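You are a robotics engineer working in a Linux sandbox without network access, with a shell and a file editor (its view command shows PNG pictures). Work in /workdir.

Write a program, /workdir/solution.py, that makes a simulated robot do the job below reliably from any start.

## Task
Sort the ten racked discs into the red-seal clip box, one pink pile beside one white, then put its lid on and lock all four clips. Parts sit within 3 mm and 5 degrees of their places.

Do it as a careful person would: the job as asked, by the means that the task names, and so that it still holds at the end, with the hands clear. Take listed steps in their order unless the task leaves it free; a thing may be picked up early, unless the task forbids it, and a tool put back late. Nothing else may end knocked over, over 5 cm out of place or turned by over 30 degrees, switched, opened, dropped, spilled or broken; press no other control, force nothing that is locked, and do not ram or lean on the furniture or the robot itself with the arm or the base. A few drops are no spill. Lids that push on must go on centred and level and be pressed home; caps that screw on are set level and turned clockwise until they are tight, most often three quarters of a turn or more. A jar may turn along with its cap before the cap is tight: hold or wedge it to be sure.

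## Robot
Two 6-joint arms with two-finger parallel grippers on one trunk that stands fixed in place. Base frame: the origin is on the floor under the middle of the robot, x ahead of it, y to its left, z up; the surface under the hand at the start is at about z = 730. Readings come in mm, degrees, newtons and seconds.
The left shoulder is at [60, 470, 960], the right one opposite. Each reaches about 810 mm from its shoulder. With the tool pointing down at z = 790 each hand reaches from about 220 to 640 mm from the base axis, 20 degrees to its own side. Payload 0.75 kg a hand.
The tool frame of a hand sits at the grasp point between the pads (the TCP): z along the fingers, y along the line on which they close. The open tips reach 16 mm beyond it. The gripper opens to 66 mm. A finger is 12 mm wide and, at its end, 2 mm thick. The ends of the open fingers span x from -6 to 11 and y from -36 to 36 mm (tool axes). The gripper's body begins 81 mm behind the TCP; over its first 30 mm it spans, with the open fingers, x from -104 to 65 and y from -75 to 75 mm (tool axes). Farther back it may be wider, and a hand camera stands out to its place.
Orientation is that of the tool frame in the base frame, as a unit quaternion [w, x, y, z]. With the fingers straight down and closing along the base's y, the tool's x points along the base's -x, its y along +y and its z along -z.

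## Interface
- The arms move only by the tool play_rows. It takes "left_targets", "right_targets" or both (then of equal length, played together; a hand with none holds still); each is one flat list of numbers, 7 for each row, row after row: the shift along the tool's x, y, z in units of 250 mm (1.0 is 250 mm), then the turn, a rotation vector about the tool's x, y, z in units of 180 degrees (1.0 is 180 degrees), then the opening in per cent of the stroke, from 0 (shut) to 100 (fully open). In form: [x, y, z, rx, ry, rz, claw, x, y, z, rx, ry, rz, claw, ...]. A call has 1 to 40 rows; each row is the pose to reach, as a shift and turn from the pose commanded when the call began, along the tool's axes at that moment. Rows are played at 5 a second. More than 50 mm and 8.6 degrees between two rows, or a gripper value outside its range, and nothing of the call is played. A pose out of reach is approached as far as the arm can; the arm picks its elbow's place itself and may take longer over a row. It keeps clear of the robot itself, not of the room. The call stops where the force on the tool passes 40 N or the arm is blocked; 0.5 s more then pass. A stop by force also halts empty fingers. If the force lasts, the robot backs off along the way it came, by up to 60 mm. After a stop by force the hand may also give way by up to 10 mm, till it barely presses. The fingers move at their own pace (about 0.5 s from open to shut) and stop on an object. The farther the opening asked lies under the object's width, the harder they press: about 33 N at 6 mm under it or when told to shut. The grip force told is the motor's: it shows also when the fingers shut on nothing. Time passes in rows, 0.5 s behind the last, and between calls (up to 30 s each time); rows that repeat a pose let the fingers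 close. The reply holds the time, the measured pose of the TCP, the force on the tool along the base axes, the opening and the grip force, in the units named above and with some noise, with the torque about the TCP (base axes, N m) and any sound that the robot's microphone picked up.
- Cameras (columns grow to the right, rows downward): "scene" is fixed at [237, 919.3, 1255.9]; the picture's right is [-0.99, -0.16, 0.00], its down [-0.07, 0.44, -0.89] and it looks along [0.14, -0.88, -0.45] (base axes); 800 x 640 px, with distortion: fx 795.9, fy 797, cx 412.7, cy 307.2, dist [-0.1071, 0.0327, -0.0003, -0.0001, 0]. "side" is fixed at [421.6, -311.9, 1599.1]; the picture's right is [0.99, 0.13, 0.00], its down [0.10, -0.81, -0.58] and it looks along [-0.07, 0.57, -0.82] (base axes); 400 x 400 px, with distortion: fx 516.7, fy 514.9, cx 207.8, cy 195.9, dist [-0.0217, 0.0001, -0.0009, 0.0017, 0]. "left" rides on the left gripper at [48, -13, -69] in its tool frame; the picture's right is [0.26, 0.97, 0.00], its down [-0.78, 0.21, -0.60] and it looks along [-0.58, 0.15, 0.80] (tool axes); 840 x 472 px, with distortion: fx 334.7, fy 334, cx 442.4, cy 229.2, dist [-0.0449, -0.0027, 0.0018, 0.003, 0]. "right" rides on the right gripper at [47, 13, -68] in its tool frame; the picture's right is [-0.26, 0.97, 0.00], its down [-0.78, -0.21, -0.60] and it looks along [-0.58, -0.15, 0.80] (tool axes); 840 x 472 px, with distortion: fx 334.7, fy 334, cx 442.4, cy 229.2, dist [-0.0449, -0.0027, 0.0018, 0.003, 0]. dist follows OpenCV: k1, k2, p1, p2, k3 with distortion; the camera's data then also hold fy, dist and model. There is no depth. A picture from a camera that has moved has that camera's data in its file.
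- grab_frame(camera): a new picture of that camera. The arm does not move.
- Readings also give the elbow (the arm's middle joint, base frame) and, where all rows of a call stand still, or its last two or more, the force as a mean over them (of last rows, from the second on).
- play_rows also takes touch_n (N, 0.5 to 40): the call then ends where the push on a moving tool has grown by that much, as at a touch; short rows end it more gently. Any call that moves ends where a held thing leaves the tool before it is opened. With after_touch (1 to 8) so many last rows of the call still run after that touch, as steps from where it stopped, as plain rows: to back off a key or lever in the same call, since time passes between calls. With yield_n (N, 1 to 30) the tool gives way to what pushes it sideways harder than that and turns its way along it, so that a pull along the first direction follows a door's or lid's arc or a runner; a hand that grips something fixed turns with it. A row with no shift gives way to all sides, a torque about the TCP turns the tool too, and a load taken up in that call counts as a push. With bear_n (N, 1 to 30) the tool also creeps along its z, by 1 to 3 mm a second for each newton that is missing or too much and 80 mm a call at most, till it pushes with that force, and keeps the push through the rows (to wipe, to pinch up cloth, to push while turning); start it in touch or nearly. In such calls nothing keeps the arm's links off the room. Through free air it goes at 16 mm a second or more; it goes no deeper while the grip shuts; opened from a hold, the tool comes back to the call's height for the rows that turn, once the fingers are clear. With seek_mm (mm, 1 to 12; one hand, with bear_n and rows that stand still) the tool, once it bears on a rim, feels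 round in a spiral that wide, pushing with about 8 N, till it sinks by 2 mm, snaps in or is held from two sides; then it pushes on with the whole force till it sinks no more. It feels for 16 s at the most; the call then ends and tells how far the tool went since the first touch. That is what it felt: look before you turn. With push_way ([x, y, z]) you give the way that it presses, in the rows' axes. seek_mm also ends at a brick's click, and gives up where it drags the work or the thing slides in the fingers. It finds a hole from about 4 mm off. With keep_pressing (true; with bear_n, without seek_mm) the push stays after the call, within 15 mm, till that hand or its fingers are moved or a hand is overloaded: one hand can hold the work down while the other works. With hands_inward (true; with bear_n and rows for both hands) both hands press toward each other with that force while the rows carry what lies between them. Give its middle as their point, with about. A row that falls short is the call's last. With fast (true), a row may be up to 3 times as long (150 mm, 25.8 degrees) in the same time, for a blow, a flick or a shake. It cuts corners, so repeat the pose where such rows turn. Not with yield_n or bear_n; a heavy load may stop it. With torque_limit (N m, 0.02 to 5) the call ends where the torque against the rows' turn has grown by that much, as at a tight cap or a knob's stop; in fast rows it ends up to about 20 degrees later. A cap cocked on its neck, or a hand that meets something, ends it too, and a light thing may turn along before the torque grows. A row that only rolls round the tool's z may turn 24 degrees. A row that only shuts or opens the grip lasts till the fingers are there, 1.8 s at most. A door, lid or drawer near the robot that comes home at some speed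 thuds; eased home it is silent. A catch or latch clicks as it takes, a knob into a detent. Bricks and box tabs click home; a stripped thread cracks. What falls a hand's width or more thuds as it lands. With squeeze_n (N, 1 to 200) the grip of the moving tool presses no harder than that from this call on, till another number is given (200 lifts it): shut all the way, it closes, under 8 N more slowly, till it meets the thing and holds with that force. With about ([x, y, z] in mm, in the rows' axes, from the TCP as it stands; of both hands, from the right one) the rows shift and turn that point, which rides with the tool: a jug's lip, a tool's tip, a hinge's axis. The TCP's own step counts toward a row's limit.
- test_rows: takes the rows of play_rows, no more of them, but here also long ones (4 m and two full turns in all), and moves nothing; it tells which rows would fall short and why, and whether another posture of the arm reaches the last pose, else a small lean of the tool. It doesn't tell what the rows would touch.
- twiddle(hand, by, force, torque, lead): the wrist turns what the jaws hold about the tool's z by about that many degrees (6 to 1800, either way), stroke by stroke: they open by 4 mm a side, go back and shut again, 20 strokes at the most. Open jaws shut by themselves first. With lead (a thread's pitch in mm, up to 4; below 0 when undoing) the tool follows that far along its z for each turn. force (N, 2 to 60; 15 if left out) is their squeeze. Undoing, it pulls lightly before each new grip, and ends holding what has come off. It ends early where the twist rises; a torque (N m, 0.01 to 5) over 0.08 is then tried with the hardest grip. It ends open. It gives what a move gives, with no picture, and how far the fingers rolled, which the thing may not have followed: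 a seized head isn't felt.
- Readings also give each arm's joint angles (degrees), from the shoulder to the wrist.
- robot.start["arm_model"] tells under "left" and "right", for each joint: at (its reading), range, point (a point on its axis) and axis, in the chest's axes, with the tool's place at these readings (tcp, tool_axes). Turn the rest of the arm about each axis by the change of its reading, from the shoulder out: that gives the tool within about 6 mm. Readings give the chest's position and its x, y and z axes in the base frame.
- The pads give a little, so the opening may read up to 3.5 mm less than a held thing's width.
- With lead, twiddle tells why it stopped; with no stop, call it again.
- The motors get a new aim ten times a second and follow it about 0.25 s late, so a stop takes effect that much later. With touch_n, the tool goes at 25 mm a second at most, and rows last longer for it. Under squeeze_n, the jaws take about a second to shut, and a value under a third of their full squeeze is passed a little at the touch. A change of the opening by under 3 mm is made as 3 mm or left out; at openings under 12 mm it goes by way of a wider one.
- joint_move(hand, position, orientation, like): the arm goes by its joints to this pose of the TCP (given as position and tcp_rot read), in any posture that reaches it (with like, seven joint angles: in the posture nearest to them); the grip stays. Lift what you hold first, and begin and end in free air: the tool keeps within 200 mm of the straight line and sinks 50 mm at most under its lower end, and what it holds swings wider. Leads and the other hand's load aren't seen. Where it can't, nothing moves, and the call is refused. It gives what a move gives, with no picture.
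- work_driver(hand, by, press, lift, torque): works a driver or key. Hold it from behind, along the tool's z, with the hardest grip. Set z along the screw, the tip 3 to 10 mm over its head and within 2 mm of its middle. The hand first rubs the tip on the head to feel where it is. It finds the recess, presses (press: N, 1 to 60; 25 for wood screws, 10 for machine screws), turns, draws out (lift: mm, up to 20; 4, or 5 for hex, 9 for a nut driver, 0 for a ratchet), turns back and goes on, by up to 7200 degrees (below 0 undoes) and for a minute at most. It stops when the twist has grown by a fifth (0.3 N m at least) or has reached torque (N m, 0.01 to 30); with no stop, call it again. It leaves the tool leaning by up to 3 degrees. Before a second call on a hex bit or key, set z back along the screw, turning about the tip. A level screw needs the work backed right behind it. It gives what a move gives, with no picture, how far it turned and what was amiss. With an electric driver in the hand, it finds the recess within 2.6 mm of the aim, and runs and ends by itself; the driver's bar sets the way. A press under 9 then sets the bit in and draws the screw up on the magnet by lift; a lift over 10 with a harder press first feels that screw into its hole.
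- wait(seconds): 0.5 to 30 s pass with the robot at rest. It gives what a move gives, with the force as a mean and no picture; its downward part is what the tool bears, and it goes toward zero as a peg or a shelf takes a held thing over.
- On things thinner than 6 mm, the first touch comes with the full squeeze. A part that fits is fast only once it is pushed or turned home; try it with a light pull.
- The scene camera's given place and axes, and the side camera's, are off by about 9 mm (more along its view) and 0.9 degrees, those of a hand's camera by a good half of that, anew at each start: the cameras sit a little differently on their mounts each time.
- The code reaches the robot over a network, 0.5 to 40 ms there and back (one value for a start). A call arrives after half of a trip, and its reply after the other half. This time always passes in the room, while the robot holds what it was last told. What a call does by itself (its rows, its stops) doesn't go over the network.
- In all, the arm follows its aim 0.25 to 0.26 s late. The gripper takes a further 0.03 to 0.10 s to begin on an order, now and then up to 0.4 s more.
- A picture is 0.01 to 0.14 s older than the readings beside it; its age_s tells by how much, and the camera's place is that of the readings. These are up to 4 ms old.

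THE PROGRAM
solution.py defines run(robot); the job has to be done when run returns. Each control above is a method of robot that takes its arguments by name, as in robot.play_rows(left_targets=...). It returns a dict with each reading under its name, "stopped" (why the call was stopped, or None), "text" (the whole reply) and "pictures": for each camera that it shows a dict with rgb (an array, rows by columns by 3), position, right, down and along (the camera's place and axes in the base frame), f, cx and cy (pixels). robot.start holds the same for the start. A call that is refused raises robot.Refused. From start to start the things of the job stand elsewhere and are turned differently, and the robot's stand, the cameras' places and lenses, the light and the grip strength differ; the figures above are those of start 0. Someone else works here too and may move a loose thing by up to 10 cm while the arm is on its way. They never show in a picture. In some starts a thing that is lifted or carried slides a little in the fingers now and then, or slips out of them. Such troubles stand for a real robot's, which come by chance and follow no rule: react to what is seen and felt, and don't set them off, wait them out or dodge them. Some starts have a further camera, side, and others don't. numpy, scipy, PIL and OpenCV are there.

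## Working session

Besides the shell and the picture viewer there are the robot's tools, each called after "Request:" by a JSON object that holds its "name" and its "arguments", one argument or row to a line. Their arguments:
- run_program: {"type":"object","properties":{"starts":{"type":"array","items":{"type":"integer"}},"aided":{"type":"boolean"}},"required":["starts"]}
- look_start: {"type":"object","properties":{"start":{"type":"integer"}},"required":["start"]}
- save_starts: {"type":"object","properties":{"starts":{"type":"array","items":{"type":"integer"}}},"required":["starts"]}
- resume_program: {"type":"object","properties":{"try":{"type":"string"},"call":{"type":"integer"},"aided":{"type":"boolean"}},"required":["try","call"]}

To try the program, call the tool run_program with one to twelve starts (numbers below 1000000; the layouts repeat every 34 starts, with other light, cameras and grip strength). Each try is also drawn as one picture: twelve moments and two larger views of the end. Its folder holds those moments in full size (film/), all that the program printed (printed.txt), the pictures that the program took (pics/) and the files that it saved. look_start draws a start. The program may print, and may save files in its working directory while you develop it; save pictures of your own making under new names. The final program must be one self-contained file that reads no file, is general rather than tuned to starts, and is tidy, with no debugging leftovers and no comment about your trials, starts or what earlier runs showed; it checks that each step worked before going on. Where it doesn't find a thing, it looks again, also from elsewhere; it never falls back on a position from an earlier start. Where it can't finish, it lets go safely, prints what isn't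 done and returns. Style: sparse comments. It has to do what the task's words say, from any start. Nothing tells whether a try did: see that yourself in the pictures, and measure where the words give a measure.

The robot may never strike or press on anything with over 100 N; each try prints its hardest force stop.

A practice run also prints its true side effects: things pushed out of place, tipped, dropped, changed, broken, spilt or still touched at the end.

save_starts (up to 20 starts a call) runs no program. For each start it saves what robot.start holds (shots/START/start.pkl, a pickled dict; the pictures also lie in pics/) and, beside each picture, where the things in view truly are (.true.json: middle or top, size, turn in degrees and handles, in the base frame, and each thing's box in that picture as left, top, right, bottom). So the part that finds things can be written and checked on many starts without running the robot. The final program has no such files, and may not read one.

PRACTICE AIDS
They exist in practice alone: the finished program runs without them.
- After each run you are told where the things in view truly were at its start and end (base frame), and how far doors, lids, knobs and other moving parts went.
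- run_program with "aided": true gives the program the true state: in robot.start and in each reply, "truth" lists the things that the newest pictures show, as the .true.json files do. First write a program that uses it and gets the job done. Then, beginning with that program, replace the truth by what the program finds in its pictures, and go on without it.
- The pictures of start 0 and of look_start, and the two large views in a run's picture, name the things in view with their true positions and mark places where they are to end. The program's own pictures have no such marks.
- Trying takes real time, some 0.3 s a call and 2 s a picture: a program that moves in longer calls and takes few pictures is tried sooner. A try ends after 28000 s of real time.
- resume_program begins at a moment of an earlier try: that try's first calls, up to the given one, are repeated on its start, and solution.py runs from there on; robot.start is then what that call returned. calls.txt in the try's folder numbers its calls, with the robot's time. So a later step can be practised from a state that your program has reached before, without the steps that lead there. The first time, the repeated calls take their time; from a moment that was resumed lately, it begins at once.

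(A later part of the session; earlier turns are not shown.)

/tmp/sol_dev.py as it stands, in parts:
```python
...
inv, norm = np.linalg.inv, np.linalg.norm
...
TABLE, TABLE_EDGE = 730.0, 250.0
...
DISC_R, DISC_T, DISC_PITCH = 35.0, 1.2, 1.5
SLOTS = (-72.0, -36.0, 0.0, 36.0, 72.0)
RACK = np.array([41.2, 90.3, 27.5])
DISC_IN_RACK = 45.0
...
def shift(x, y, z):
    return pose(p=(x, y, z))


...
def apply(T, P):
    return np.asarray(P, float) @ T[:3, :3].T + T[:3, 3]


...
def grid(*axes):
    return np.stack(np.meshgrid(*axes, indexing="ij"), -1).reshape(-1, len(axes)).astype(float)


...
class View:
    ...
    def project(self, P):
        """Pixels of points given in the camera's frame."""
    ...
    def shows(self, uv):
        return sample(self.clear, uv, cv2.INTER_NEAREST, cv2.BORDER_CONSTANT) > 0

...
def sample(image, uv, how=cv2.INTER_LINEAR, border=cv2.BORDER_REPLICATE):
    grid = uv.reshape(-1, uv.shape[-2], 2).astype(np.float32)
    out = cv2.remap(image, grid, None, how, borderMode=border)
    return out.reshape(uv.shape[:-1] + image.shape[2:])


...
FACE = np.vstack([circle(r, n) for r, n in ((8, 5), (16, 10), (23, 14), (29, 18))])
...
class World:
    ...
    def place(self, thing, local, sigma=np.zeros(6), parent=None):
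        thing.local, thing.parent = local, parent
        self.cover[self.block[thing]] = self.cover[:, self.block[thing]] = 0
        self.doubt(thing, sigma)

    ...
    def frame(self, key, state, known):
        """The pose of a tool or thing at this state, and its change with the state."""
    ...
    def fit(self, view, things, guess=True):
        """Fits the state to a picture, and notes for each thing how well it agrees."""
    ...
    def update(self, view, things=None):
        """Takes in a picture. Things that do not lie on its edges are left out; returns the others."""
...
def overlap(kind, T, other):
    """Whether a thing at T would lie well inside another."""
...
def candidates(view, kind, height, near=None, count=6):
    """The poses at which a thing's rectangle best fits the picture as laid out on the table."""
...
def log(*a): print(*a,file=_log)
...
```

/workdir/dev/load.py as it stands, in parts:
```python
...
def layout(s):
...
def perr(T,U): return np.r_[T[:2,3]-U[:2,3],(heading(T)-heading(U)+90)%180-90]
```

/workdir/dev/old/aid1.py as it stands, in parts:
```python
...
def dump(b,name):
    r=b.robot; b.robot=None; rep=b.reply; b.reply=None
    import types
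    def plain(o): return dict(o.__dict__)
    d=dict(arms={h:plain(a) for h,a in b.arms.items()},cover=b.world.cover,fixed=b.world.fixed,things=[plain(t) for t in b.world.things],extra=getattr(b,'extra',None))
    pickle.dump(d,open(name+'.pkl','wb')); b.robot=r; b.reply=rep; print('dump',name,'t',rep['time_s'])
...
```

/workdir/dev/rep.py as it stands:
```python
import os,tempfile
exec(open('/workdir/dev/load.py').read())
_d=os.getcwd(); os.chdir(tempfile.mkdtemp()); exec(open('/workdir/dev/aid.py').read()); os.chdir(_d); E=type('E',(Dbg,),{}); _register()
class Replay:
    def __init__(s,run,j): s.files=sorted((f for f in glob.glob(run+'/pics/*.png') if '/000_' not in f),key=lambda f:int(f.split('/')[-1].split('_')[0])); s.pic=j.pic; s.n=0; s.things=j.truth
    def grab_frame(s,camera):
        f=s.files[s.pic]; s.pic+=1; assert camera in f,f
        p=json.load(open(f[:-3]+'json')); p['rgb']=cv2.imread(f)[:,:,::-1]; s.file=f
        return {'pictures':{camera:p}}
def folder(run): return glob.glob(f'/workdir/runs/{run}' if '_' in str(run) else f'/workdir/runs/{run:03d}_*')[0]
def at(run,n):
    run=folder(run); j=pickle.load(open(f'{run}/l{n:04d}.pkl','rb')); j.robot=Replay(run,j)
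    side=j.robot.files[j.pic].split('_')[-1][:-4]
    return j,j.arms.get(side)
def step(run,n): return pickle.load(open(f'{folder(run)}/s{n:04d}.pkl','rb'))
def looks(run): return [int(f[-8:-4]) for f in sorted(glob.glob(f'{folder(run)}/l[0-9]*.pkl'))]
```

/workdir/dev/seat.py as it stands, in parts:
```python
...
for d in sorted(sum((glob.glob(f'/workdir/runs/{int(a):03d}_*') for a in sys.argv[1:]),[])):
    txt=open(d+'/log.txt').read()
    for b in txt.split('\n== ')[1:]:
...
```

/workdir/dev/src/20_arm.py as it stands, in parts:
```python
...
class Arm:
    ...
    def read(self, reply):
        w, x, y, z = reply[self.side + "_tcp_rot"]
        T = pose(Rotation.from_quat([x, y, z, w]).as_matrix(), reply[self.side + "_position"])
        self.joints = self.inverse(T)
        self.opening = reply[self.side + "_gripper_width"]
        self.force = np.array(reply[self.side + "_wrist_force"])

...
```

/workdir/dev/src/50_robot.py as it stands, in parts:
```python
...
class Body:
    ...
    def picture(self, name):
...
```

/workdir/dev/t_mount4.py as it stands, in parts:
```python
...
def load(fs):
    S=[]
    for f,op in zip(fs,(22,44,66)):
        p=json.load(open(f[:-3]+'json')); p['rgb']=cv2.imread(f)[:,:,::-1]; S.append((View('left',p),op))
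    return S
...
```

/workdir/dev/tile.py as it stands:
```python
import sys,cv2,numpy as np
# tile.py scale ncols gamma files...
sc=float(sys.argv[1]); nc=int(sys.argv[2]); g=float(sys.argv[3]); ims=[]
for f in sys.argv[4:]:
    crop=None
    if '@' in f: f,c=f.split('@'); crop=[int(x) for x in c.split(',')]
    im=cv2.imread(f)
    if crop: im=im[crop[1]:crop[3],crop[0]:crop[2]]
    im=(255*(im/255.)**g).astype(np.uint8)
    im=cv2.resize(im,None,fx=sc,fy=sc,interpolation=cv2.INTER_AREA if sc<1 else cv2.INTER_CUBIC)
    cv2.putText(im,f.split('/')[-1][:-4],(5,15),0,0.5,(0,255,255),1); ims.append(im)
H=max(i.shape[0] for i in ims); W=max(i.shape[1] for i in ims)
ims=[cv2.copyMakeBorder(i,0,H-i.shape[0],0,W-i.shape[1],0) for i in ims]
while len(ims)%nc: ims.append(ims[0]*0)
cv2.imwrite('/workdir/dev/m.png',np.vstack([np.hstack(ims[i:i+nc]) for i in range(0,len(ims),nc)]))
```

```bash
cd /workdir; python3 dev/tile.py 0.8 3 0.8 runs/063_start134/v0021.jpg runs/063_start134/v0023.jpg runs/063_start134/v0025.jpg runs/063_start134/v0242.jpg runs/063_start134/v0260.jpg runs/063_start134/v0336.jpg
```

```text
(no output)
```

View /workdir/dev/m.png

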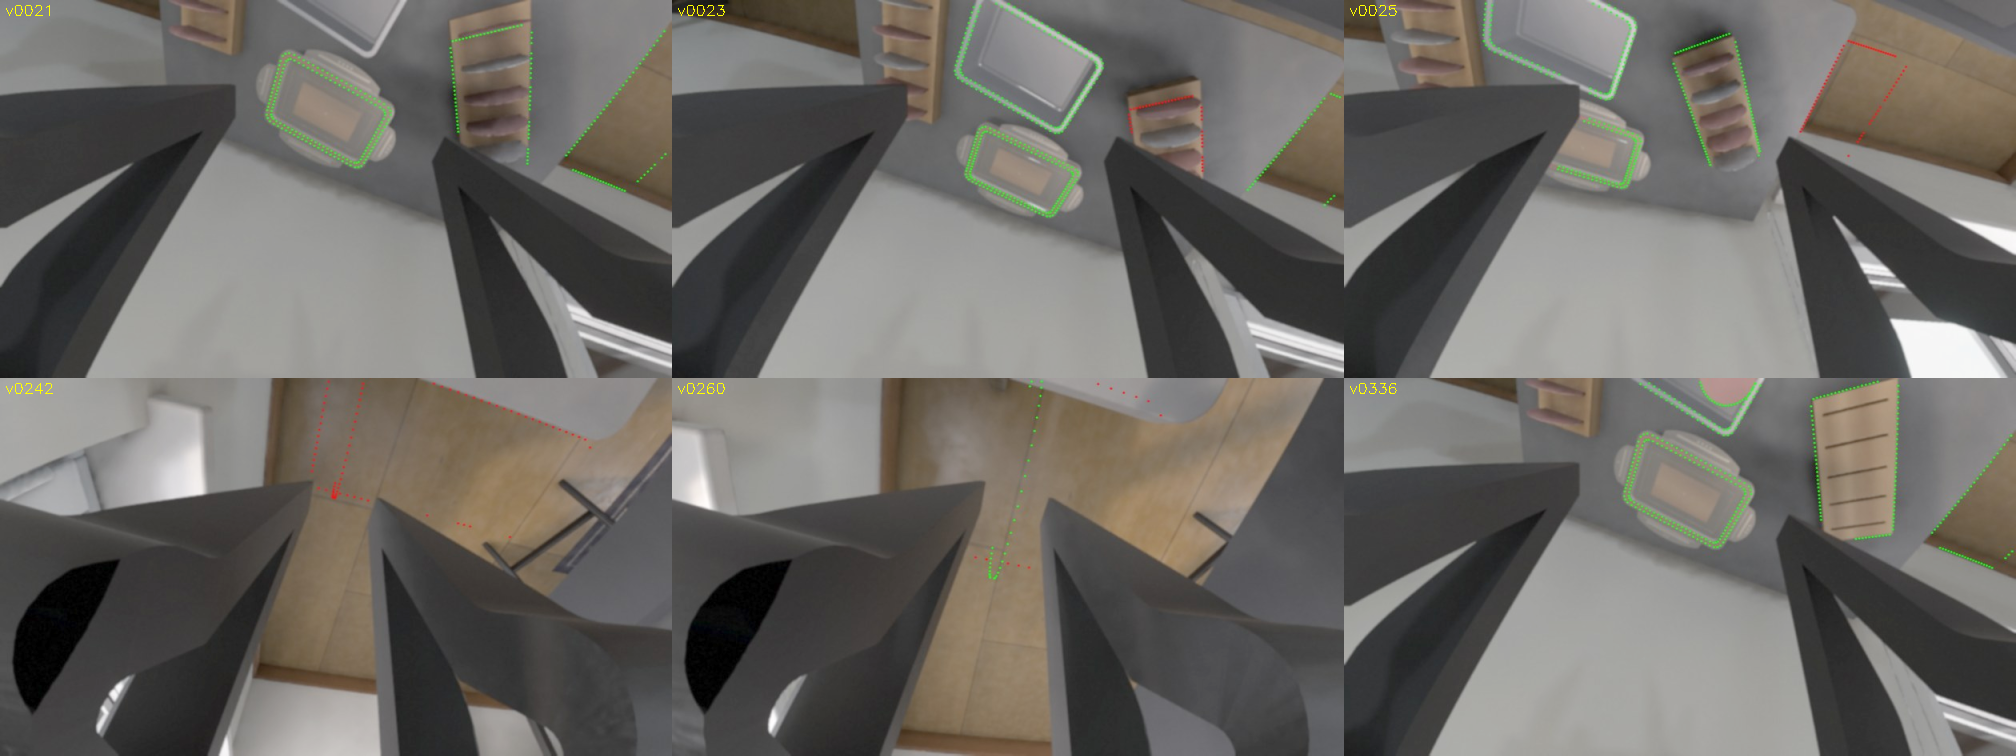

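```bash
cd /workdir; cat dev/src/10_vision.py
```

```text
# ------------------------------------------------------------------ vision

SOFTNESS = {"light": 0.4, "red": 1.2, "wood": 1.0, "any": 0.4}


class View:
    """A picture with its lens, the channels that show the things, and a mask."""

    def __init__(self, name, picture):
        self.name = name
        self.focal = np.array([picture["f"], picture.get("fy", picture["f"])])
        self.centre = np.array([picture["cx"], picture["cy"]])
        self.dist = np.array(picture.get("dist", np.zeros(5)), float)
        axes = np.array([picture["right"], picture["down"], picture["along"]]).T
        self.given = pose(Rotation.from_matrix(axes).as_matrix(), picture["position"])
        self.pose = self.given
        self.rgb = cv2.GaussianBlur(np.asarray(picture["rgb"], np.float32), (0, 0), 0.8)
        r, g, b = cv2.split(self.rgb)
        total = r + g + b + 30
        light = np.log(total)
        red = 2 * (r - g - np.maximum(g - b, 0)) / total
        wood = 3 * (g - b) / total
        self.channels = {"light": light, "red": red, "wood": wood,
                         "any": cv2.merge([0.7 * light, red, wood])}
        self.floor = {name: 0.012 + 2.5 * grain(self.channels[name]) for name in ("light", "red", "wood")}
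        self.floor["any"] = 1.2 * self.floor["light"]
        self.clear = np.zeros(light.shape, np.uint8)
        self.clear[4:-4, 4:-4] = 1

    def project(self, P):
        """Pixels of points given in the camera's frame."""
        z = np.maximum(P[..., 2], 1)
        x, y = P[..., 0] / z, P[..., 1] / z
        r = np.minimum(x * x + y * y, 2.6)
        k1, k2, p1, p2, k3 = self.dist
        g = 1 + r * (k1 + r * (k2 + r * k3))
        uv = np.stack([x * g + 2 * p1 * x * y + p2 * (r + 2 * x * x),
                       y * g + p1 * (r + 2 * y * y) + 2 * p2 * x * y], -1)
        return np.where(P[..., 2:] > 5, uv * self.focal + self.centre, -1000)

    def pixels(self, P):
        return self.project(apply(inv(self.pose), P))

    def shows(self, uv):
        return sample(self.clear, uv, cv2.INTER_NEAREST, cv2.BORDER_CONSTANT) > 0

    def hide(self, P, margin=3):
        """Masks the convex hull of points given in the camera's frame."""
        P = P[P[:, 2] > 5]
        if len(P) > 2:
            hull = cv2.convexHull(np.clip(self.project(P), -4000, 4000).astype(np.int32))
            cv2.fillConvexPoly(self.clear, hull, 0)
            cv2.polylines(self.clear, [hull], True, 0, 2 * margin + 1)


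def grain(image):
    image = cv2.blur(image, (1, 4))
    return 1.48 * float(np.median(abs(image[::3, 2:] - image[::3, :-2])))


def sample(image, uv, how=cv2.INTER_LINEAR, border=cv2.BORDER_REPLICATE):
    grid = uv.reshape(-1, uv.shape[-2], 2).astype(np.float32)
    out = cv2.remap(image, grid, None, how, borderMode=border)
    return out.reshape(uv.shape[:-1] + image.shape[2:])


class Edges:
    """Points on an outline, with tangents and directions to the brighter side."""

    def __init__(self, channel, points, tangents, inward):
        self.channel = channel
        self.points, self.tangents, self.inward = points, tangents, inward

    def only(self, keep):
        return Edges(self.channel, self.points[keep], self.tangents[keep], self.inward[keep])

    def moved(self, T):
        R = T[:3, :3].T
        return Edges(self.channel, apply(T, self.points), self.tangents @ R, self.inward @ R)


class Match:
    """Edge strength across an outline, as seen with the thing at T in the camera's frame."""

    def __init__(self, view, edges, T, reach):
        seen = edges.moved(T)
        uv = view.project(seen.points)
        along = unit(view.project(seen.points + 0.1 * seen.tangents) - uv)
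        normal = along[:, ::-1] * (-1, 1)
        normal *= np.sign(((view.project(seen.points + 0.1 * seen.inward) - uv) * normal).sum(1))[:, None]
        self.visible = view.shows(uv)
        scale = view.focal[0] / max(np.median(seen.points[:, 2]), 60)
        reach = max(reach, round(1.2 * scale))
        self.offsets = np.arange(-reach, reach + 0.1, 0.5)
        k = int(np.clip(round(2 * SOFTNESS[edges.channel] * scale), 2, 5))
        line = uv[:, None] + np.arange(-2 * reach - k, 2 * reach + k + 1)[:, None] * normal[:, None] / 2
        profile = sum(sample(view.channels[edges.channel], line + t * along[:, None])
                      for t in (-1.5, 0, 1.5)) / 3
        step = (profile[:, 2 * k:] - profile[:, :-2 * k]) / view.floor[edges.channel]
        self.strength = (norm(step, axis=2) if step.ndim == 3 else step) * view.shows(line[:, k:-k])
        slope = np.stack([((view.project(seen.points + 0.01 * e) - uv) * normal).sum(1) / 0.01
                          for e in np.eye(3)], 1)
        own = slope @ T[:3, :3]
        self.by_camera = -np.c_[slope, np.radians(np.cross(seen.points, slope))]
        self.by_thing = np.c_[own, np.radians(np.cross(edges.points, own))]

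        a, b, c = self.strength[:, :-2], self.strength[:, 1:-1], self.strength[:, 2:]
        peaks = np.where((b >= a) & (b >= c) & (b > 1), b * np.exp(-0.5 * (self.offsets[1:-1] / reach) ** 2), 0)
        i = peaks.argmax(1)
        a, b, c = (v[np.arange(len(i)), i] for v in (a, b, c))
        self.error = self.offsets[i + 1] + 0.5 * np.clip(0.5 * (a - c) / np.minimum(a - 2 * b + c, -1e-6), -1, 1)
        self.found = self.visible & peaks.any(1)
        self.weight = self.found * np.clip(b / 2.5, 0, 1) / (1 + (3 * self.error / reach) ** 2) ** 2
        self.good = self.found & (abs(self.error) < max(0.7 + 0.25 * k, 0.9 * scale))
        self.side = np.rint(np.arctan2(edges.tangents[:, 1], edges.tangents[:, 0]) / (np.pi / 2)) % 4
        self.normal = normal

    def weakest(self, groups):
        """The least share of good points among the groups that are well in view."""
        parts = [self.good[self.visible & (groups == group)] for group in set(groups)]
        return min((part.mean() for part in parts if len(part) >= 10), default=1.0)


def settle(matches, prior, start=None, spread=0.0):
    """Fits a state with covariance prior to the edges that matches(state, reach) yields.

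    matches gives (Match, Jacobian) pairs. Returns the state, its covariance and the last pairs.
    """
    n = len(prior)
    state = np.zeros(n) if start is None else start
    root = np.linalg.cholesky(prior + 1e-9 * np.eye(n))
    for reach in (6, 4, 3, 2, 2) if spread < 6 else (9, 6, 4, 3, 2, 2):
        pairs = matches(state, reach)
        J = np.vstack([j for _, j in pairs]) @ root
        w = np.concatenate([m.weight for m, _ in pairs])
        e = np.concatenate([m.error for m, _ in pairs])
        white = np.linalg.solve(root, state)
        cover = inv(np.eye(n) + J.T @ (J * w[:, None]))
        state = state + root @ cover @ (J.T @ (w * e) - white)
    return state, root @ cover @ root.T, matches(state, 2)


def gamble(matches, prior, state, most=60):
    """Draws states from the prior and homes in on the one whose edges lie best on the picture's."""
    root = np.linalg.cholesky(prior + 1e-9 * np.eye(len(prior)))
    pairs = matches(state, 2)
    J = np.vstack([j[m.visible] for m, j in pairs]) @ root
    if len(J) < 8:
        return state, 0.0
    _, size, axes = np.linalg.svd(J / np.sqrt(len(J)), full_matrices=False)
    spread = norm(size)
    if spread < 1.2:
        return state, spread
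    reach = int(min(most, 4 * spread + 3))
    pairs = matches(state, reach)
    merit = np.clip(np.vstack([m.strength[m.visible] for m, _ in pairs]) / 3, 0, 1)
    thin = slice(None, None, max(1, len(J) // 200))
    merit, J = merit[thin], J[thin]
    axes, size = axes[size > 0.4], size[size > 0.4]
    J, home = J @ axes.T, axes @ np.linalg.solve(root, state)
    rows = np.arange(len(J))
    best, width = np.zeros((1, len(axes))), 1.3 * size
    for blur in (9, 5, 3, 1.5, 0.7):
        blur = min(blur, spread / 2)
        wide = maximum_filter1d(merit, int(2 * blur) * 2 + 1, axis=1)
        wide = np.pad(wide - wide.mean(1, keepdims=True), ((0, 0), (1, 1)))
        draws = best[RNG.integers(len(best), size=4000 if spread > 6 else 800)]
        draws = np.vstack([best, draws + RNG.normal(size=draws.shape) * width / size])
        index = np.clip(np.rint(2 * (draws @ J.T + reach)) + 1, 0, wide.shape[1] - 1).astype(int)
        score = wide[rows, index].sum(1) - 0.5 * ((draws + home) ** 2).sum(1)
        best, width = draws[np.argsort(-score)[:25]], np.minimum(size, 0.6 * blur)
    return state + root @ axes.T @ best[0], spread


def agreement(pairs):
    """The share of the visible outline that lies on edges, and how many of its points do."""
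    good = sum(int(m.good.sum()) for m, _ in pairs)
    return good / max(1, sum(int(m.visible.sum()) for m, _ in pairs)), good


# ---------------------------------------------------------------- outlines

def ring(hx, hy, radius):
    points, normals = [], []
    for k in range(4):
        a, b = (hx, hy) if k % 2 == 0 else (hy, hx)
        R = turn((0, 0, 90 * k))
        for t in np.linspace(-1, 1, 14 if k % 2 == 0 else 20):
            points.append(R @ (a, t * (b - radius - 2), 0))
            normals.append(R[:, 0])
        for t in (22.5, 45, 67.5):
            d = turn((0, 0, t))[:, 0]
            points.append(R @ ((a - radius, b - radius, 0) + radius * d))
            normals.append(R @ d)
    return np.array(points), np.array(normals)


def band(channel, outer, inner):
    """Outline of a bright band; each border is half length, half width, radius, top, bottom."""
    borders = [(*ring(*size[:3]), size[3], size[4], sign) for size, sign in ((outer, 1), (inner, -1))]

    def outline(eye):
        parts = []
        for P, N, top, bottom, sign in borders:
            height = np.where(((eye - P) * N).sum(1) * sign > 0, bottom, top)
            parts.append((P + height[:, None] * Z, np.cross(Z, N), -sign * N))
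        return Edges(channel, *map(np.vstack, zip(*parts)))
    return outline


def disc_outline(eye):
    """A disc lies in the xz plane of its frame."""
    out = circle(1, 60)
    P = DISC_R * out
    face = np.sign(eye[1]) * np.where(((eye - P) * out).sum(1) > 0, -1, 1)
    return Edges("any", P + face[:, None] * DISC_T / 2 * Y, np.cross(Y, out), -out)


def rack_outline(eye):
    parts = []
    for k in range(4):
        a, b = RACK[:2] if k % 2 == 0 else RACK[1::-1]
        out, along, _ = turn((0, 0, 90 * k)).T
        near = eye @ out > a
        t = np.linspace(-0.92, 0.92, 32 if k % 2 == 0 else 20)[:, None]
        parts.append((a * out + t * b * along + (0 if near else RACK[2]) * Z,
                      0 * t + along, 0 * t + (Z if near else -out)))
    return Edges("wood", *map(np.vstack, zip(*parts)))


OUTLINES = {"box": band("light", (79.5, 52.0, 12.2, 58.3, 56.5), (74.4, 46.9, 9.4, 60.4, 55.0)),
            "lid": band("red", (79.8, 52.4, 13.2, 0, 0), (73.4, 46.2, 9.2, 0.1, -0.2)),
            "disc": disc_outline, "rack": rack_outline}


def crossing(T, axis, eye, P):
    """Where the sight lines from P to the eye cross a plane of the frame T, if they do."""
    eye, P = apply(inv(T), eye), apply(inv(T), P)
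    t = P[:, axis] / (P[:, axis] - eye[axis] + 1e-9)
    between = (t > 0) & (t < 1) & (abs(P[:, axis]) > 3)
    return np.where(between[:, None], P + t[:, None] * (eye - P), 1e4)


def behind_disc(T, eye, P):
    return norm(crossing(T, 1, eye, P), axis=1) < DISC_R + 2


def behind_lid(T, eye, P):
    hit = abs(crossing(T, 2, eye, P)[:, :2])
    return ((hit < LID + 3).all(1) | (hit < (HINGE[0] + FLAP_LENGTH + 2, FLAP_HALF[0] + 2)).all(1)
            | (hit < (FLAP_HALF[1] + 2, HINGE[1] + FLAP_LENGTH + 2)).all(1))


# Three straight edges of the finger on the tool's +y side, with the jaws shut.
FINGER_LINES = (((8.06, 3.07, 14.83), (15.14, 18.25, -20.21), 14, (-0.7, -0.7, -0.3)),
                ((6.0, 0.04, 16.83), (0.0, 0.17, 16.75), 5, (0, 1, -0.3)),
                ((-3.71, 0.54, 11.86), (-23.95, 6.14, -44.22), 22, (0.6, 1, 0)))
FINGER_HULLS = (np.array([(x, y, z) for x in (-2.5, 8.5) for y, z in ((-0.5, 17.5), (2.5, 17.5))]
                         + [(x, y, -21) for x in (-17, 16) for y in (3, 19)]),
                np.array([(x, y, z) for y in (4, 28) for x, z in
                          ((15, -21), (25, -33), (30, -44), (29, -54), (24, -62), (-30, -60), (-26, -46))]
                         + [(-17, 3, -21), (-17, 19, -21), (16, 3, -21), (16, 19, -21)], float))
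TIP = np.array([2.9, 0.0, 16.6])


def finger_outline(opening):
    parts = []
    for (a, b, n, inward), sign in itertools.product(FINGER_LINES, (1, -1)):
        t, mirror = np.linspace(0, 1, n)[:, None], np.array([1, sign, 1])
        way = np.subtract(b, a)
        parts.append(((a + t * way + opening / 2 * Y) * mirror, 0 * t + unit(way) * mirror,
                      0 * t - np.multiply(inward, mirror)))
    return Edges("any", *map(np.vstack, zip(*parts)))


def fit_mount(shots, mount):
    """The hand camera's true pose on the tool, from (view, opening) pairs that show the fingers."""
    across, along = np.arange(-13, 13.1, 1.0), np.arange(-26, 26.1, 2.0)
    moves = np.stack(np.meshgrid(across, across, along), -1).reshape(-1, 3)
    score = 0
    for view, opening in shots:
        edges = finger_outline(opening)
        normal = Match(view, edges, inv(mount), 2).normal
        uv = view.project(apply(inv(mount), edges.points) - moves[:, None])
        light = cv2.GaussianBlur(view.channels["light"], (0, 0), 1.5)
        # A finger's face may shine nearly as bright as the wall, so beyond a true edge the picture has to be plain.
        inside, outside, beyond = (sample(light, uv + k * normal) for k in (-4, 4, 16))
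        score += (np.clip(outside - inside, -0.15, 0.15) - np.minimum(abs(beyond - outside), 0.15)).mean(1)

    def matches(state, reach):
        found = [Match(v, finger_outline(o), inv(mount @ twist(state)), reach) for v, o in shots]
        return [(m, m.by_camera) for m in found]

    prior = np.diag(np.square([5, 5, 9, 0.5, 0.5, 0.5])) * 4
    state, _, pairs = settle(matches, prior, np.r_[moves[score.argmax()], 0, 0, 0])
    return mount @ twist(state), agreement(pairs)[0]
```

```bash
cd /workdir; cat dev/load.py | cut -c1-260; cat > dev/t_force.py <<'E'
exec(open('/workdir/dev/rep.py').read())
import glob
rows=[]
for run in sorted(glob.glob('/workdir/runs/06[23]_start*')):
    run=run.split('/')[-1]
    for n in looks(run):
        j=pickle.load(open(f'{folder(run)}/l{n:04d}.pkl','rb'))
        for a in j.arms.values():
            if a not in j.parked: rows.append((a.joints[2],norm(a.force),int(run.split('start')[1]),n))
R=np.array(rows)
for lo,hi in((0,15),(15,20),(20,25),(25,30),(30,35),(35,45),(45,60),(60,90),(90,180)):
    m=(R[:,0]>=lo)&(R[:,0]<hi)
    if m.any(): print(lo,hi,m.sum(),np.percentile(R[m,1],[50,90,100]).round(1), sorted(set(R[m,2].astype(int))) if lo<30 else '')
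print(R[(R[:,2]==113)&(R[:,0]<30)].round(1))
E
python3 dev/t_force.py
```

```text
import glob,pickle,json,time,sys
for _f in sorted(glob.glob('/workdir/dev/src/*.py')): exec(compile(open(_f).read(),_f,'exec'))
np.set_printoptions(precision=2,suppress=True,linewidth=170)
def start(s): return pickle.load(open(f'/workdir/shots/{s}/start.pkl','rb'))
def layout(s):
    th={}
    for f in glob.glob(f'/workdir/shots/{s%34}/pics/*.true.json'):
        for t in json.load(open(f))['things']: th[(t['name'],tuple(t['centre']))]=t
    th=list(th.values()); o={}
    for k,n,z in(('box','red-seal clip box',TABLE),('lid','red-seal lid',TABLE+LID_ON_BLOCK)):
        t=[t for t in th if t['name']==n][0]; o[k]=level(*t['centre'][:2],z,t['yaw'])
    ds=[t for t in th if t['name']=='greeting disc']; ds.sort(key=lambda t:-t['centre'][1])
    o['racks']=[level(*np.mean([t['centre'][:2] for t in g],0),TABLE,g[0]['yaw']) for g in(ds[:5],ds[5:])]
    return o
WALL=[635,635,685,685,585,585,585,535,585,585,635,635,635,585,585,585,585,585,685,585,585,585,585,585,585,585,585,685,635,735,635,585,585,585]
def perr(T,U): return np.r_[T[:2,3]-U[:2,3],(heading(T)-heading(U)+90)%180-90]
15 20 1 [5.8 5.8 5.8] [np.int64(113)]
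20 25 9 [26.  27.3 27.7] [np.int64(113), np.int64(147)]
25 30 12 [22.4 26.4 26.7] [np.int64(87), np.int64(109), np.int64(113), np.int64(118), np.int64(134), np.int64(147)]
30 35 48 [15.2 24.5 26.4] 
35 45 295 [14.5 22.8 28.9] 
45 60 639 [13.  19.8 25.3] 
60 90 1126 [11.2 16.  20.8] 
90 180 734 [ 7.8 12.8 16.3] 
[[ 27.4  26.7 113.  335. ]
 [ 21.    9.6 113.  368. ]
 [ 17.5   5.8 113.  370. ]
 [ 21.1  15.7 113.  311. ]
 [ 20.   27.7 113.  313. ]
 [ 23.2  27.1 113.  349. ]
 [ 22.1  25.3 113.  351. ]
 [ 25.5  19.  113.  496. ]]
```

```bash
cd /workdir; cat > dev/t_rackfp.py <<'E'
exec(open('/workdir/dev/rep.py').read())
import glob,re
out=[]
runs=sorted(glob.glob('/workdir/runs/06[023]_start*')+glob.glob('/workdir/runs/058_start*'))
part=int(sys.argv[1])
for run in runs[part::2]:
    s=int(run.split('start')[1]); name=run.split('/')[-1]; lay=layout(s)
    first=[int(m) for m in re.findall(r'== #(\d+) (?:pick|next)_disc',open(run+'/log.txt').read())]
    if not first: continue
    for n in [n for n in looks(name) if n<=first[0]]:
        try: j,arm=at(name,n)
        except Exception as e: print(name,n,repr(e)[:80]); break
        w=j.world; view=j.picture(arm.side); w.update(view,[t for t in (w.lid,w.box) if t.local is not None] or None)
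        rack=w.racks[0]; w.racks[1].local=None
        cov=w.cover.copy()
        for T in candidates(view,'rack',TABLE,None):
            if any(overlap('rack',T,t) for t in (w.lid,w.box)): continue
            w.cover=cov.copy(); w.place(rack,T,(60,60,0.3,0.1,0.1,20))
            state,cover=w.fit(view,[rack],guess=False)
            if not(rack.count>=36 and rack.share>0.6): continue
            known={}; C=w.frame(w.cameras[view.name],state,known)[0]; F=w.frame(rack,state,known)[0]
            e=min((perr(F,U) for U in lay['racks']),key=lambda e:norm(e[:2]))
            rel=inv(C)@F; eye=inv(rel)[:3,3]; wood=view.channels['wood']
            faces=[]
            for slot in SLOTS:
                P=apply(shift(0,slot,DISC_IN_RACK),FACE); P=P[P[:,2]>RACK[2]+12]; uv=view.project(apply(rel,P)); k=view.shows(uv)
                width=2*DISC_R*view.focal[0]*abs(eye[1]-slot)/norm(eye-(0,slot,45))**2
                faces.append((np.median(sample(wood,uv[k])) if k.sum()>=6 else np.nan,width))
            P=grid((-36,36),np.arange(-85,86,10.),(RACK[2],)); uv=view.project(apply(rel,P)); k=view.shows(uv)
            top=np.median(sample(wood,uv[k])) if k.sum()>3 else np.nan
            out.append(dict(run=name,n=n,err=e,count=rack.count,vis=rack.visible,share=rack.share,weakest=rack.weakest,faces=np.array(faces),top=top,xy=F[:2,3]))
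pickle.dump(out,open(f'/tmp/rackfp{part}.pkl','wb'))
E
(timeout 570 python3 dev/t_rackfp.py 0 > /tmp/a.txt 2>&1 &); timeout 570 python3 dev/t_rackfp.py 1; sleep 20; cat /tmp/a.txt; ls -la /tmp/rackfp*
```

```text
-rw-r--r-- 1 agent agent 82845 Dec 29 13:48 /tmp/rackfp0.pkl
-rw-r--r-- 1 agent agent 88946 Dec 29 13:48 /tmp/rackfp1.pkl
```

```bash
cd /workdir; cat > dev/t_rackfp2.py <<'E'
import pickle,numpy as np
np.set_printoptions(precision=2,suppress=True,linewidth=200)
D=sum((pickle.load(open(f'/tmp/rackfp{p}.pkl','rb')) for p in(0,1)),[])
for d in D:
    d['e']=np.hypot(*d['err'][:2]); d['acc']=d['count']>=52 and d['weakest']>.55 and d['share']>.7
    f=d['faces']; k=~np.isnan(f[:,0])&(f[:,1]>5)
    d['nd']=k.sum(); d['c']=d['top']-f[k,0]
    d['n_ok']=(d['c']>0.1).sum()
T=[d for d in D if d['e']<45]; F=[d for d in D if d['e']>=45]
print(len(T),sum(d['acc'] for d in T),len(F),sum(d['acc'] for d in F))
print('true top',np.nanpercentile([d['top'] for d in T],[0,5,50,100]))
print('true contrast',np.nanpercentile(np.concatenate([d['c'] for d in T if d['acc']]),[0,1,5,10,50,100]))
print('median contrast',np.nanpercentile([np.median(d['c']) for d in T if d['acc'] and d['nd']],[0,1,5,10,50,100]))
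import collections
print(collections.Counter((int(d['nd']),int(d['n_ok'])) for d in T if d['acc']))
for d in T:
    if d['acc'] and d['n_ok']<d['nd']: print('T',d['run'],d['n'],d['err'],d['count'],d['vis'],round(d['top'],2),d['c'])
for d in F:
    if d['acc'] or d['n_ok']>=2: print('F',d['acc'],d['run'],d['n'],d['xy'].round(),d['err'].round(),d['count'],d['vis'],round(d['weakest'],2),round(d['top'],2),d['c'])
E
python3 dev/t_rackfp2.py
```

```text
402 301 187 33
true top [0.1  0.17 0.24 0.32]
true contrast [-0.03 -0.01  0.01  0.02  0.2   0.35]
median contrast [-0.02  0.    0.01  0.02  0.19  0.3 ]
Counter({(5, 5): 113, (4, 4): 37, (3, 3): 31, (2, 2): 20, (4, 1): 15, (2, 0): 13, (0, 0): 10, (1, 0): 9, (3, 0): 9, (5, 1): 6, (5, 4): 6, (1, 1): 6, (3, 1): 5, (4, 0): 5, (5, 3): 4, (2, 1): 4, (4, 2): 3, (5, 2): 3, (4, 3): 2})
T 058_start78 19 [19.41 -1.62 -0.75] 74 74 0.15 [0.06 0.11 0.12 0.11]
T 058_start78 21 [ 6.78 -2.89 -0.66] 65 65 0.15 [0.06 0.09 0.11 0.11]
T 058_start87 21 [-9.92  3.85  0.21] 52 58 0.22 [0.03]
T 058_start87 23 [-20.69   2.49   0.51] 60 81 0.21 [0.15 0.06 0.01]
T 058_start87 25 [-10.21   2.34   0.13] 55 60 0.21 [ 0.01  0.01 -0.01  0.01]
T 058_start87 25 [32.08  1.63  0.11] 72 81 0.21 [ 0.24  0.08  0.03 -0.01  0.01]
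T 060_start108 28 [-37.52  11.02   1.39] 52 56 0.23 [0.01 0.01]
T 060_start108 30 [28.09 -6.26  0.43] 58 69 0.22 [0.24 0.21 0.2  0.25 0.06]
T 060_start110 25 [-10.98   1.05   0.39] 58 60 0.24 [0.04 0.01 0.02 0.03]
T 060_start110 25 [33.51  8.8   0.34] 70 85 0.24 [0.24 0.2  0.17 0.07 0.05]
T 060_start113 19 [-23.58  13.98   5.22] 63 69 0.18 [0.02 0.02]
T 060_start113 19 [14.94  1.03  5.31] 61 72 0.17 [0.21 0.02 0.01 0.02]
T 060_start113 21 [ 35.43 -10.51   5.46] 59 80 0.17 [0.02]
T 060_start113 21 [ 1.03 -0.8   5.33] 69 80 0.18 [0.03 0.02]
T 060_start115 19 [-36.65  15.16  -0.36] 53 57 0.23 [0.01 0.01 0.01]
T 060_start115 19 [ 9.15 15.49  0.16] 61 80 0.23 [0.24 0.01 0.01 0.01]
T 060_start115 21 [22.08 -3.7   0.23] 63 81 0.23 [0.25 0.01 0.01 0.02]
T 060_start115 28 [35.59 -1.08 -0.12] 71 85 0.26 [0.23 0.19 0.2  0.1  0.05]
T 062_start108 30 [26.58 -5.45  0.61] 60 70 0.22 [0.24 0.21 0.19 0.26 0.07]
T 062_start113 19 [-28.43  11.62   5.16] 62 70 0.18 [0.02 0.03]
T 062_start113 19 [14.45 -0.89  5.4 ] 63 73 0.17 [0.21 0.01 0.02 0.02]
T 062_start113 21 [ 3.62 -2.92  5.67] 69 81 0.18 [0.23 0.03]
T 062_start118 21 [-26.93   6.27   1.07] 52 57 0.26 [0.07]
T 062_start118 25 [31.44 -0.3  -0.14] 71 85 0.23 [0.25 0.19 0.14 0.07 0.04]
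T 062_start118 25 [-14.8    3.93  -0.22] 58 64 0.23 [0.05 0.03 0.02 0.04]
T 062_start118 28 [26.99  3.7   0.26] 53 74 0.23 [0.27 0.18 0.15 0.06 0.02]
T 062_start120 25 [ 2.22 -2.15 -0.2 ] 53 53 0.18 [0.12 0.15 0.09 0.15]
T 062_start123 21 [-9.15 -9.74  0.62] 55 62 0.27 [0.01 0.26]
T 062_start123 25 [21.79  7.69  0.05] 66 72 0.28 [0.01]
T 062_start123 28 [-11.91   6.68  -0.33] 65 72 0.26 [0.01]
T 062_start123 28 [22.28  9.4   0.69] 65 81 0.25 [ 0.23 -0.01  0.01  0.01]
T 062_start126 30 [20.52 -1.67  0.2 ] 62 78 0.28 [0.01 0.01 0.01]
T 063_start109 19 [-24.77  15.69  -0.61] 54 59 0.21 [ 0.01  0.   -0.03]
T 063_start109 23 [24.91 -2.81  0.19] 69 74 0.24 [ 0.02 -0.01]
T 063_start109 28 [32.25  4.47  0.33] 56 76 0.25 [0.21 0.19 0.22 0.22 0.05]
T 063_start128 19 [-9.86  2.66 -1.95] 63 72 0.2 [0.01 0.01 0.02 0.29]
T 063_start128 19 [30.37  0.26 -1.87] 67 87 0.2 [0.24 0.01 0.01 0.01]
T 063_start147 19 [-25.58  16.56   5.13] 65 71 0.24 [0.02 0.01 0.21]
T 063_start147 19 [11.85  1.65  5.25] 66 78 0.24 [0.21 0.03 0.  ]
T 063_start147 19 [40.64 -5.92  5.19] 57 81 0.22 [ 0.2   0.2   0.02 -0.  ]
T 063_start147 25 [28.99 -7.05  0.25] 55 77 0.23 [0.21 0.15 0.08 0.03 0.01]
T 058_start72 30 [-23.17   4.73  -0.49] 54 62 0.24 [-0.02 -0.02  0.03]
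T 058_start72 30 [14.74 -1.27 -0.38] 69 84 0.24 [ 0.23  0.   -0.01  0.03]
T 058_start83 19 [-25.44   5.25  -0.45] 59 66 0.23 [0.   0.02]
T 058_start83 21 [-20.59  -0.05   0.03] 53 61 0.24 [0.02]
T 058_start83 28 [24.5  -0.33 -1.19] 57 68 0.22 [0.25 0.2  0.2  0.22 0.08]
T 058_start91 19 [-42.43   1.87   1.21] 59 71 0.31 [ 0.   -0.02  0.3 ]
T 060_start107 21 [-19.98 -11.59  -0.33] 61 69 0.28 [0.02 0.01]
T 060_start107 30 [32.29  8.02  0.23] 73 84 0.26 [0.22 0.13 0.06 0.03 0.03]
T 060_start109 19 [-23.32  11.74  -0.39] 54 59 0.21 [ 0.01 -0.   -0.03]
T 060_start109 23 [25.68 -2.54  0.23] 68 72 0.23 [0.02]
T 060_start109 28 [30.56  3.06  0.04] 59 77 0.25 [0.2  0.18 0.21 0.17 0.03]
T 060_start111 30 [-15.04   1.36   0.54] 57 62 0.25 [0.01 0.   0.03]
T 060_start111 30 [23.01 -4.49  0.45] 73 85 0.25 [0.24 0.02 0.01 0.03]
T 060_start114 19 [ 19.1  -13.8    2.27] 67 77 0.23 [ 0.23  0.07  0.04  0.   -0.01]
T 060_start114 21 [10.03 -5.31  0.09] 63 67 0.22 [0.07 0.02]
T 060_start114 28 [33.42  8.1   1.3 ] 70 85 0.25 [0.22 0.16 0.14 0.15 0.06]
T 060_start96 35 [29.42 -9.2  -0.35] 60 79 0.26 [0.23 0.1  0.06 0.02 0.03]
T 062_start111 30 [-13.7    0.84   0.47] 57 62 0.25 [0.01 0.   0.03]
T 062_start111 30 [24.32 -5.15  0.38] 73 85 0.24 [0.23 0.02 0.01 0.03]
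T 062_start116 19 [14.68  7.87  2.06] 64 84 0.24 [0.23 0.07 0.01 0.02]
T 062_start116 28 [-10.62  -2.59  -1.74] 62 66 0.26 [0.02 0.02]
T 062_start116 30 [28.22 -8.66 -1.64] 61 72 0.26 [0.1  0.05 0.02 0.03]
T 062_start116 30 [-32.98  20.48  -1.79] 61 71 0.24 [-0.01  0.26]
T 062_start119 19 [19.2  -5.46 -4.45] 60 78 0.25 [0.24 0.05 0.02 0.01]
T 062_start119 33 [16.84  2.91 -0.89] 57 72 0.25 [0.25 0.02]
T 062_start124 19 [-22.89   9.36   0.96] 60 66 0.26 [0.01 0.01]
T 062_start124 21 [-15.85  -3.85  -0.49] 60 65 0.27 [0.02 0.01]
T 062_start127 23 [-13.91  -1.82  -0.57] 55 61 0.23 [ 0.13  0.06  0.02 -0.01  0.01]
T 062_start127 30 [-13.7    3.96  -0.4 ] 60 66 0.21 [0.02 0.02 0.04]
T 062_start127 30 [28.1   1.08 -0.28] 76 85 0.21 [0.23 0.07 0.04 0.04 0.05]
T 063_start113 19 [-26.44  11.62   5.13] 63 69 0.18 [0.01 0.02]
T 063_start113 19 [15.07  0.57  5.31] 65 73 0.17 [0.2  0.01 0.02 0.01]
T 063_start113 21 [-0.04 -1.43  5.49] 69 80 0.18 [0.02]
T 063_start134 19 [-23.14 -16.61  -1.63] 55 57 0.2 [ 0.   -0.03  0.03]
T 063_start134 19 [18.29  5.73 -1.58] 75 84 0.2 [0.21 0.1  0.01 0.01 0.02]
T 063_start134 21 [-25.2  -30.17  -0.22] 52 55 0.21 [0.03 0.01 0.02 0.02]
T 063_start134 21 [18.9  -3.71 -0.31] 56 67 0.21 [0.23 0.17 0.06 0.03]
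T 063_start134 28 [-11.61   0.85   1.6 ] 60 64 0.24 [0.   0.02]
T 063_start134 30 [17.35 -3.1   0.47] 69 77 0.25 [0.24 0.01 0.01 0.01]
T 063_start87 21 [-10.84   3.56  -0.05] 52 58 0.22 [0.03]
T 063_start87 23 [-22.99   2.29   0.14] 62 86 0.21 [0.15 0.07 0.01]
T 063_start87 25 [-11.95   1.82  -0.33] 55 60 0.2 [0.02 0.   0.   0.01]
T 063_start87 25 [28.57  0.84 -0.37] 72 82 0.2 [ 0.23  0.05  0.02 -0.01 -0.  ]
F False 058_start87 25 [372. 238.] [77.  1.  0.] 51 77 0.65 0.18 [0.2  0.2  0.15 0.12 0.13]
F False 058_start87 28 [ 511. -200.] [ 54. -16.   0.] 48 71 0.5 0.19 [0.14 0.15 0.15 0.14 0.05]
F False 060_start102 28 [472.  -5.] [73. -1. -0.] 48 68 0.62 0.23 [0.25 0.25 0.2  0.19 0.23]
F False 060_start105 19 [390. 377.] [-66.  23.  89.] 40 64 0.44 0.24 [-0.05 -0.08  0.26  0.1   0.03]
F False 060_start105 30 [475. -72.] [46.  9. -0.] 51 75 0.5 0.25 [0.21 0.19 0.17 0.2  0.12]
F False 060_start105 30 [417. 412.] [-39.  58.  89.] 39 59 0.59 0.22 [0.15 0.16 0.16 0.18 0.08]
F True 060_start108 21 [306. 512.] [-131.  161.   -6.] 52 61 1.0 0.27 [-0.]
F False 060_start110 25 [389. 216.] [77. 17.  0.] 52 84 0.6 0.17 [0.18 0.17 0.17 0.14 0.15]
F False 060_start113 19 [408. 268.] [49. -8.  5.] 54 81 0.65 0.17 [0.2  0.2  0.03 0.02 0.02]
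F True 060_start113 30 [411. 252.] [ 52. -24.  -1.] 58 70 0.78 0.15 [0.21]
F True 060_start115 19 [280. 354.] [-64.  11.   0.] 52 59 0.8 0.23 [0.01 0.01]
F True 060_start115 21 [295. 333.] [-49. -10.   0.] 56 66 0.8 0.23 [0.01 0.01]
F True 062_start108 21 [306. 513.] [-130.  162.   -6.] 52 61 1.0 0.27 [-0.01]
F False 062_start108 21 [378. 400.] [-59.  49. -90.] 37 59 0.53 0.19 [ 0.01  0.23  0.27 -0.06 -0.07]
F False 062_start113 19 [405. 267.] [46. -9.  5.] 56 82 0.63 0.16 [0.19 0.2  0.02 0.01 0.02]
F True 062_start118 21 [370. 195.] [55. -1.  1.] 56 78 0.74 0.21 [0.24 0.24 0.02 0.01]
F False 062_start120 23 [376. 398.] [-40.  51.  90.] 36 58 0.5 0.26 [0.17 0.16 0.12 0.18 0.04]
F False 062_start120 28 [398. -89.] [-38.  25.   0.] 44 65 0.7 0.22 [ 0.12  0.04  0.03 -0.01  0.23]
F True 062_start123 21 [ 462. -123.] [58. 24.  0.] 61 73 0.8 0.27 [0.27]
F True 062_start123 25 [ 358. -173.] [-46. -26.   0.] 59 69 0.75 0.27 [0.27]
F True 062_start123 30 [372. 248.] [-44.  22.  -0.] 60 70 0.79 0.24 [-0.]
F False 062_start126 25 [455. 287.] [41. 31.  1.] 52 71 0.55 0.16 [0.16 0.17 0.12 0.08 0.03]
F True 062_start126 30 [ 263. -147.] [-54.  -6.   0.] 56 71 0.69 0.27 [-0.01  0.    0.21]
F True 063_start109 23 [370. 320.] [ 60. -13.   0.] 56 59 0.85 0.23 [0.02]
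F False 063_start109 25 [263. 351.] [-47.  18.  -1.] 58 86 0.0 0.22 [0.02 0.25 0.25]
F False 063_start128 28 [492. -42.] [48.  6.  0.] 60 84 0.5 0.25 [0.2  0.22 0.2  0.24 0.22]
F False 063_start132 25 [456. 305.] [51.  1. -0.] 49 70 0.55 0.13 [ 0.12  0.11  0.06  0.02 -0.03]
F False 063_start132 25 [ 373. -133.] [-51. -50.  90.] 37 59 0.53 0.31 [0.22 0.21 0.21 0.24 0.12]
F False 063_start132 30 [469. -84.] [45. -1. -0.] 46 70 0.5 0.22 [0.23 0.22 0.19 0.21 0.15]
F True 063_start147 19 [290. 296.] [-69.  20.   5.] 54 60 0.8 0.24 [0.01 0.21]
F True 063_start147 21 [292. 294.] [-67.  18.   4.] 58 67 0.8 0.25 [0.   0.23]
F True 063_start147 21 [305. 423.] [-54. 147.  25.] 52 58 0.97 0.34 [-0.01 -0.  ]
F True 058_start72 30 [ 251. -113.] [-58.  11.  -0.] 55 62 0.8 0.23 [-0.03  0.03]
F True 058_start83 19 [368. 389.] [60. -5.  0.] 62 85 0.72 0.22 [ 0.22  0.23 -0.  ]
F False 058_start83 28 [361.  58.] [-42.  64.  89.] 45 62 0.37 0.19 [0.21 0.21 0.21 0.01 0.02]
F False 058_start91 19 [398. 433.] [ 45. -12.   2.] 58 83 0.72 0.29 [ 0.28  0.23  0.   -0.02]
F False 058_start91 28 [445. -29.] [69. 15.  1.] 55 84 0.62 0.22 [0.2  0.2  0.15 0.15 0.16]
F False 060_start103 25 [ 379. -223.] [-43. -57.  90.] 39 45 0.76 0.28 [0.24 0.26 0.07]
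F False 060_start107 19 [363. 355.] [54. 27. -0.] 53 79 0.66 0.25 [ 0.23  0.22 -0.    0.  ]
F False 060_start107 21 [364. 325.] [55. -3. -0.] 55 81 0.65 0.26 [ 0.23  0.22  0.01 -0.  ]
F True 060_start107 28 [410. -43.] [70. 12.  0.] 55 78 0.65 0.24 [0.21 0.21 0.07 0.03 0.02]
F True 060_start107 30 [293. -59.] [-47.  -4.   0.] 53 66 0.64 0.25 [0.01 0.01 0.03]
F False 060_start107 30 [415. -41.] [76. 14.  0.] 54 83 0.62 0.23 [0.19 0.19 0.13 0.14 0.15]
F False 060_start109 25 [264. 352.] [-47.  18.  -1.] 60 86 0.0 0.23 [0.02 0.25 0.25]
F False 060_start109 28 [ 474. -111.] [75.  8. -0.] 45 73 0.6 0.12 [0.08 0.07 0.09 0.11 0.15]
F True 060_start111 19 [451. 332.] [45.  7. -5.] 56 75 0.65 0.21 [0.23 0.19 0.17 0.19 0.22]
F True 060_start111 30 [248. -99.] [-51.   7.   0.] 54 58 0.8 0.24 [-0.    0.03]
F False 060_start114 19 [461. 266.] [ 68. -20.   2.] 45 73 0.55 0.16 [0.14 0.15 0.11 0.09 0.09]
F False 060_start114 21 [330. 298.] [-63.  12.  -0.] 56 82 0.7 0.22 [0.07 0.03 0.21 0.19]
F False 060_start96 28 [503. 226.] [49. 13. -3.] 43 59 0.6 0.19 [0.21 0.23 0.18 0.24]
F True 062_start111 30 [ 249. -100.] [-50.   6.   0.] 54 58 0.8 0.24 [-0.01  0.02]
F True 062_start116 19 [358. 315.] [-55.  47.   1.] 59 81 0.7 0.23 [-0.02 -0.    0.25]
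F False 062_start116 21 [486. 242.] [ 73. -26.  -0.] 40 65 0.65 0.25 [0.23 0.24 0.03]
F False 062_start116 25 [415. 335.] [ 2. 66. 90.] 36 57 0.0 0.23 [0.25 0.24 0.09 0.03]
F True 062_start116 28 [ 392. -151.] [ 67. -13.  -1.] 61 82 0.74 0.24 [0.24 0.24 0.02 0.01 0.02]
F False 062_start119 21 [276. 405.] [-59.  34.  89.] 39 62 0.0 0.25 [0.01 0.2  0.26 0.26 0.  ]
F False 062_start119 30 [389.  25.] [ 57. -10.  -1.] 49 78 0.54 0.25 [0.22 0.22 0.08 0.04 0.02]
F False 062_start119 33 [245. 347.] [-90. -24.  -1.] 47 72 0.52 0.23 [-0.01  0.23  0.2   0.19]
F False 062_start119 37 [273.  41.] [-59.   6.  -1.] 62 84 0.2 0.25 [0.01 0.01 0.21 0.22]
F True 062_start119 37 [390.  23.] [ 58. -12.  -1.] 57 78 0.66 0.23 [0.21 0.21 0.17 0.14 0.03]
F True 062_start119 42 [382.  26.] [50. -9. -1.] 56 76 0.72 0.25 [0.23 0.01 0.02]
F False 062_start119 44 [382.  25.] [ 50. -10.  -1.] 51 74 0.64 0.25 [0.22 0.22 0.01 0.01]
F True 062_start122 28 [439.  -4.] [71. -3. -0.] 52 69 0.68 0.23 [0.22 0.23 0.16 0.15 0.09]
F True 062_start124 19 [264. 371.] [-58.   6.   1.] 52 57 0.8 0.26 [0.02]
F True 062_start124 21 [381. 362.] [59. -3. -0.] 56 72 0.65 0.27 [0.24 0.01 0.02]
F False 062_start124 23 [277. 411.] [-45.  46.  89.] 38 50 0.0 0.27 [0.02 0.11 0.25]
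F False 062_start127 28 [438. -26.] [107.  -5.  -0.] 43 68 0.5 0.18 [0.21 0.21 0.2  0.11 0.03]
F True 062_start127 30 [281. -14.] [-50.   7.  -0.] 59 66 0.8 0.2 [0.02 0.03]
F True 063_start113 30 [410. 253.] [ 51. -23.  -1.] 59 69 0.81 0.15 [0.21]
F False 063_start129 21 [ 390. -138.] [-78. -12.  86.] 36 38 1.0 0.19 [ 0.1   0.17  0.21  0.06 -0.13]
F False 063_start134 19 [414. 304.] [60. 29. -1.] 56 84 0.62 0.16 [0.18 0.18 0.21 0.16 0.12]
F True 063_start134 21 [312. 440.] [-42. 165. -32.] 52 61 1.0 0.28 [ 0.01 -0.01]
F True 063_start134 28 [ 397. -113.] [65.  0.  2.] 64 84 0.72 0.23 [0.23 0.22 0.01 0.01 0.02]
F True 063_start134 30 [ 274. -115.] [-58.  -2.   0.] 58 70 0.73 0.24 [0.   0.01]
F False 063_start134 30 [ 394. -118.] [62. -5.  1.] 50 68 0.7 0.25 [0.25 0.24 0.16 0.21 0.09]
```

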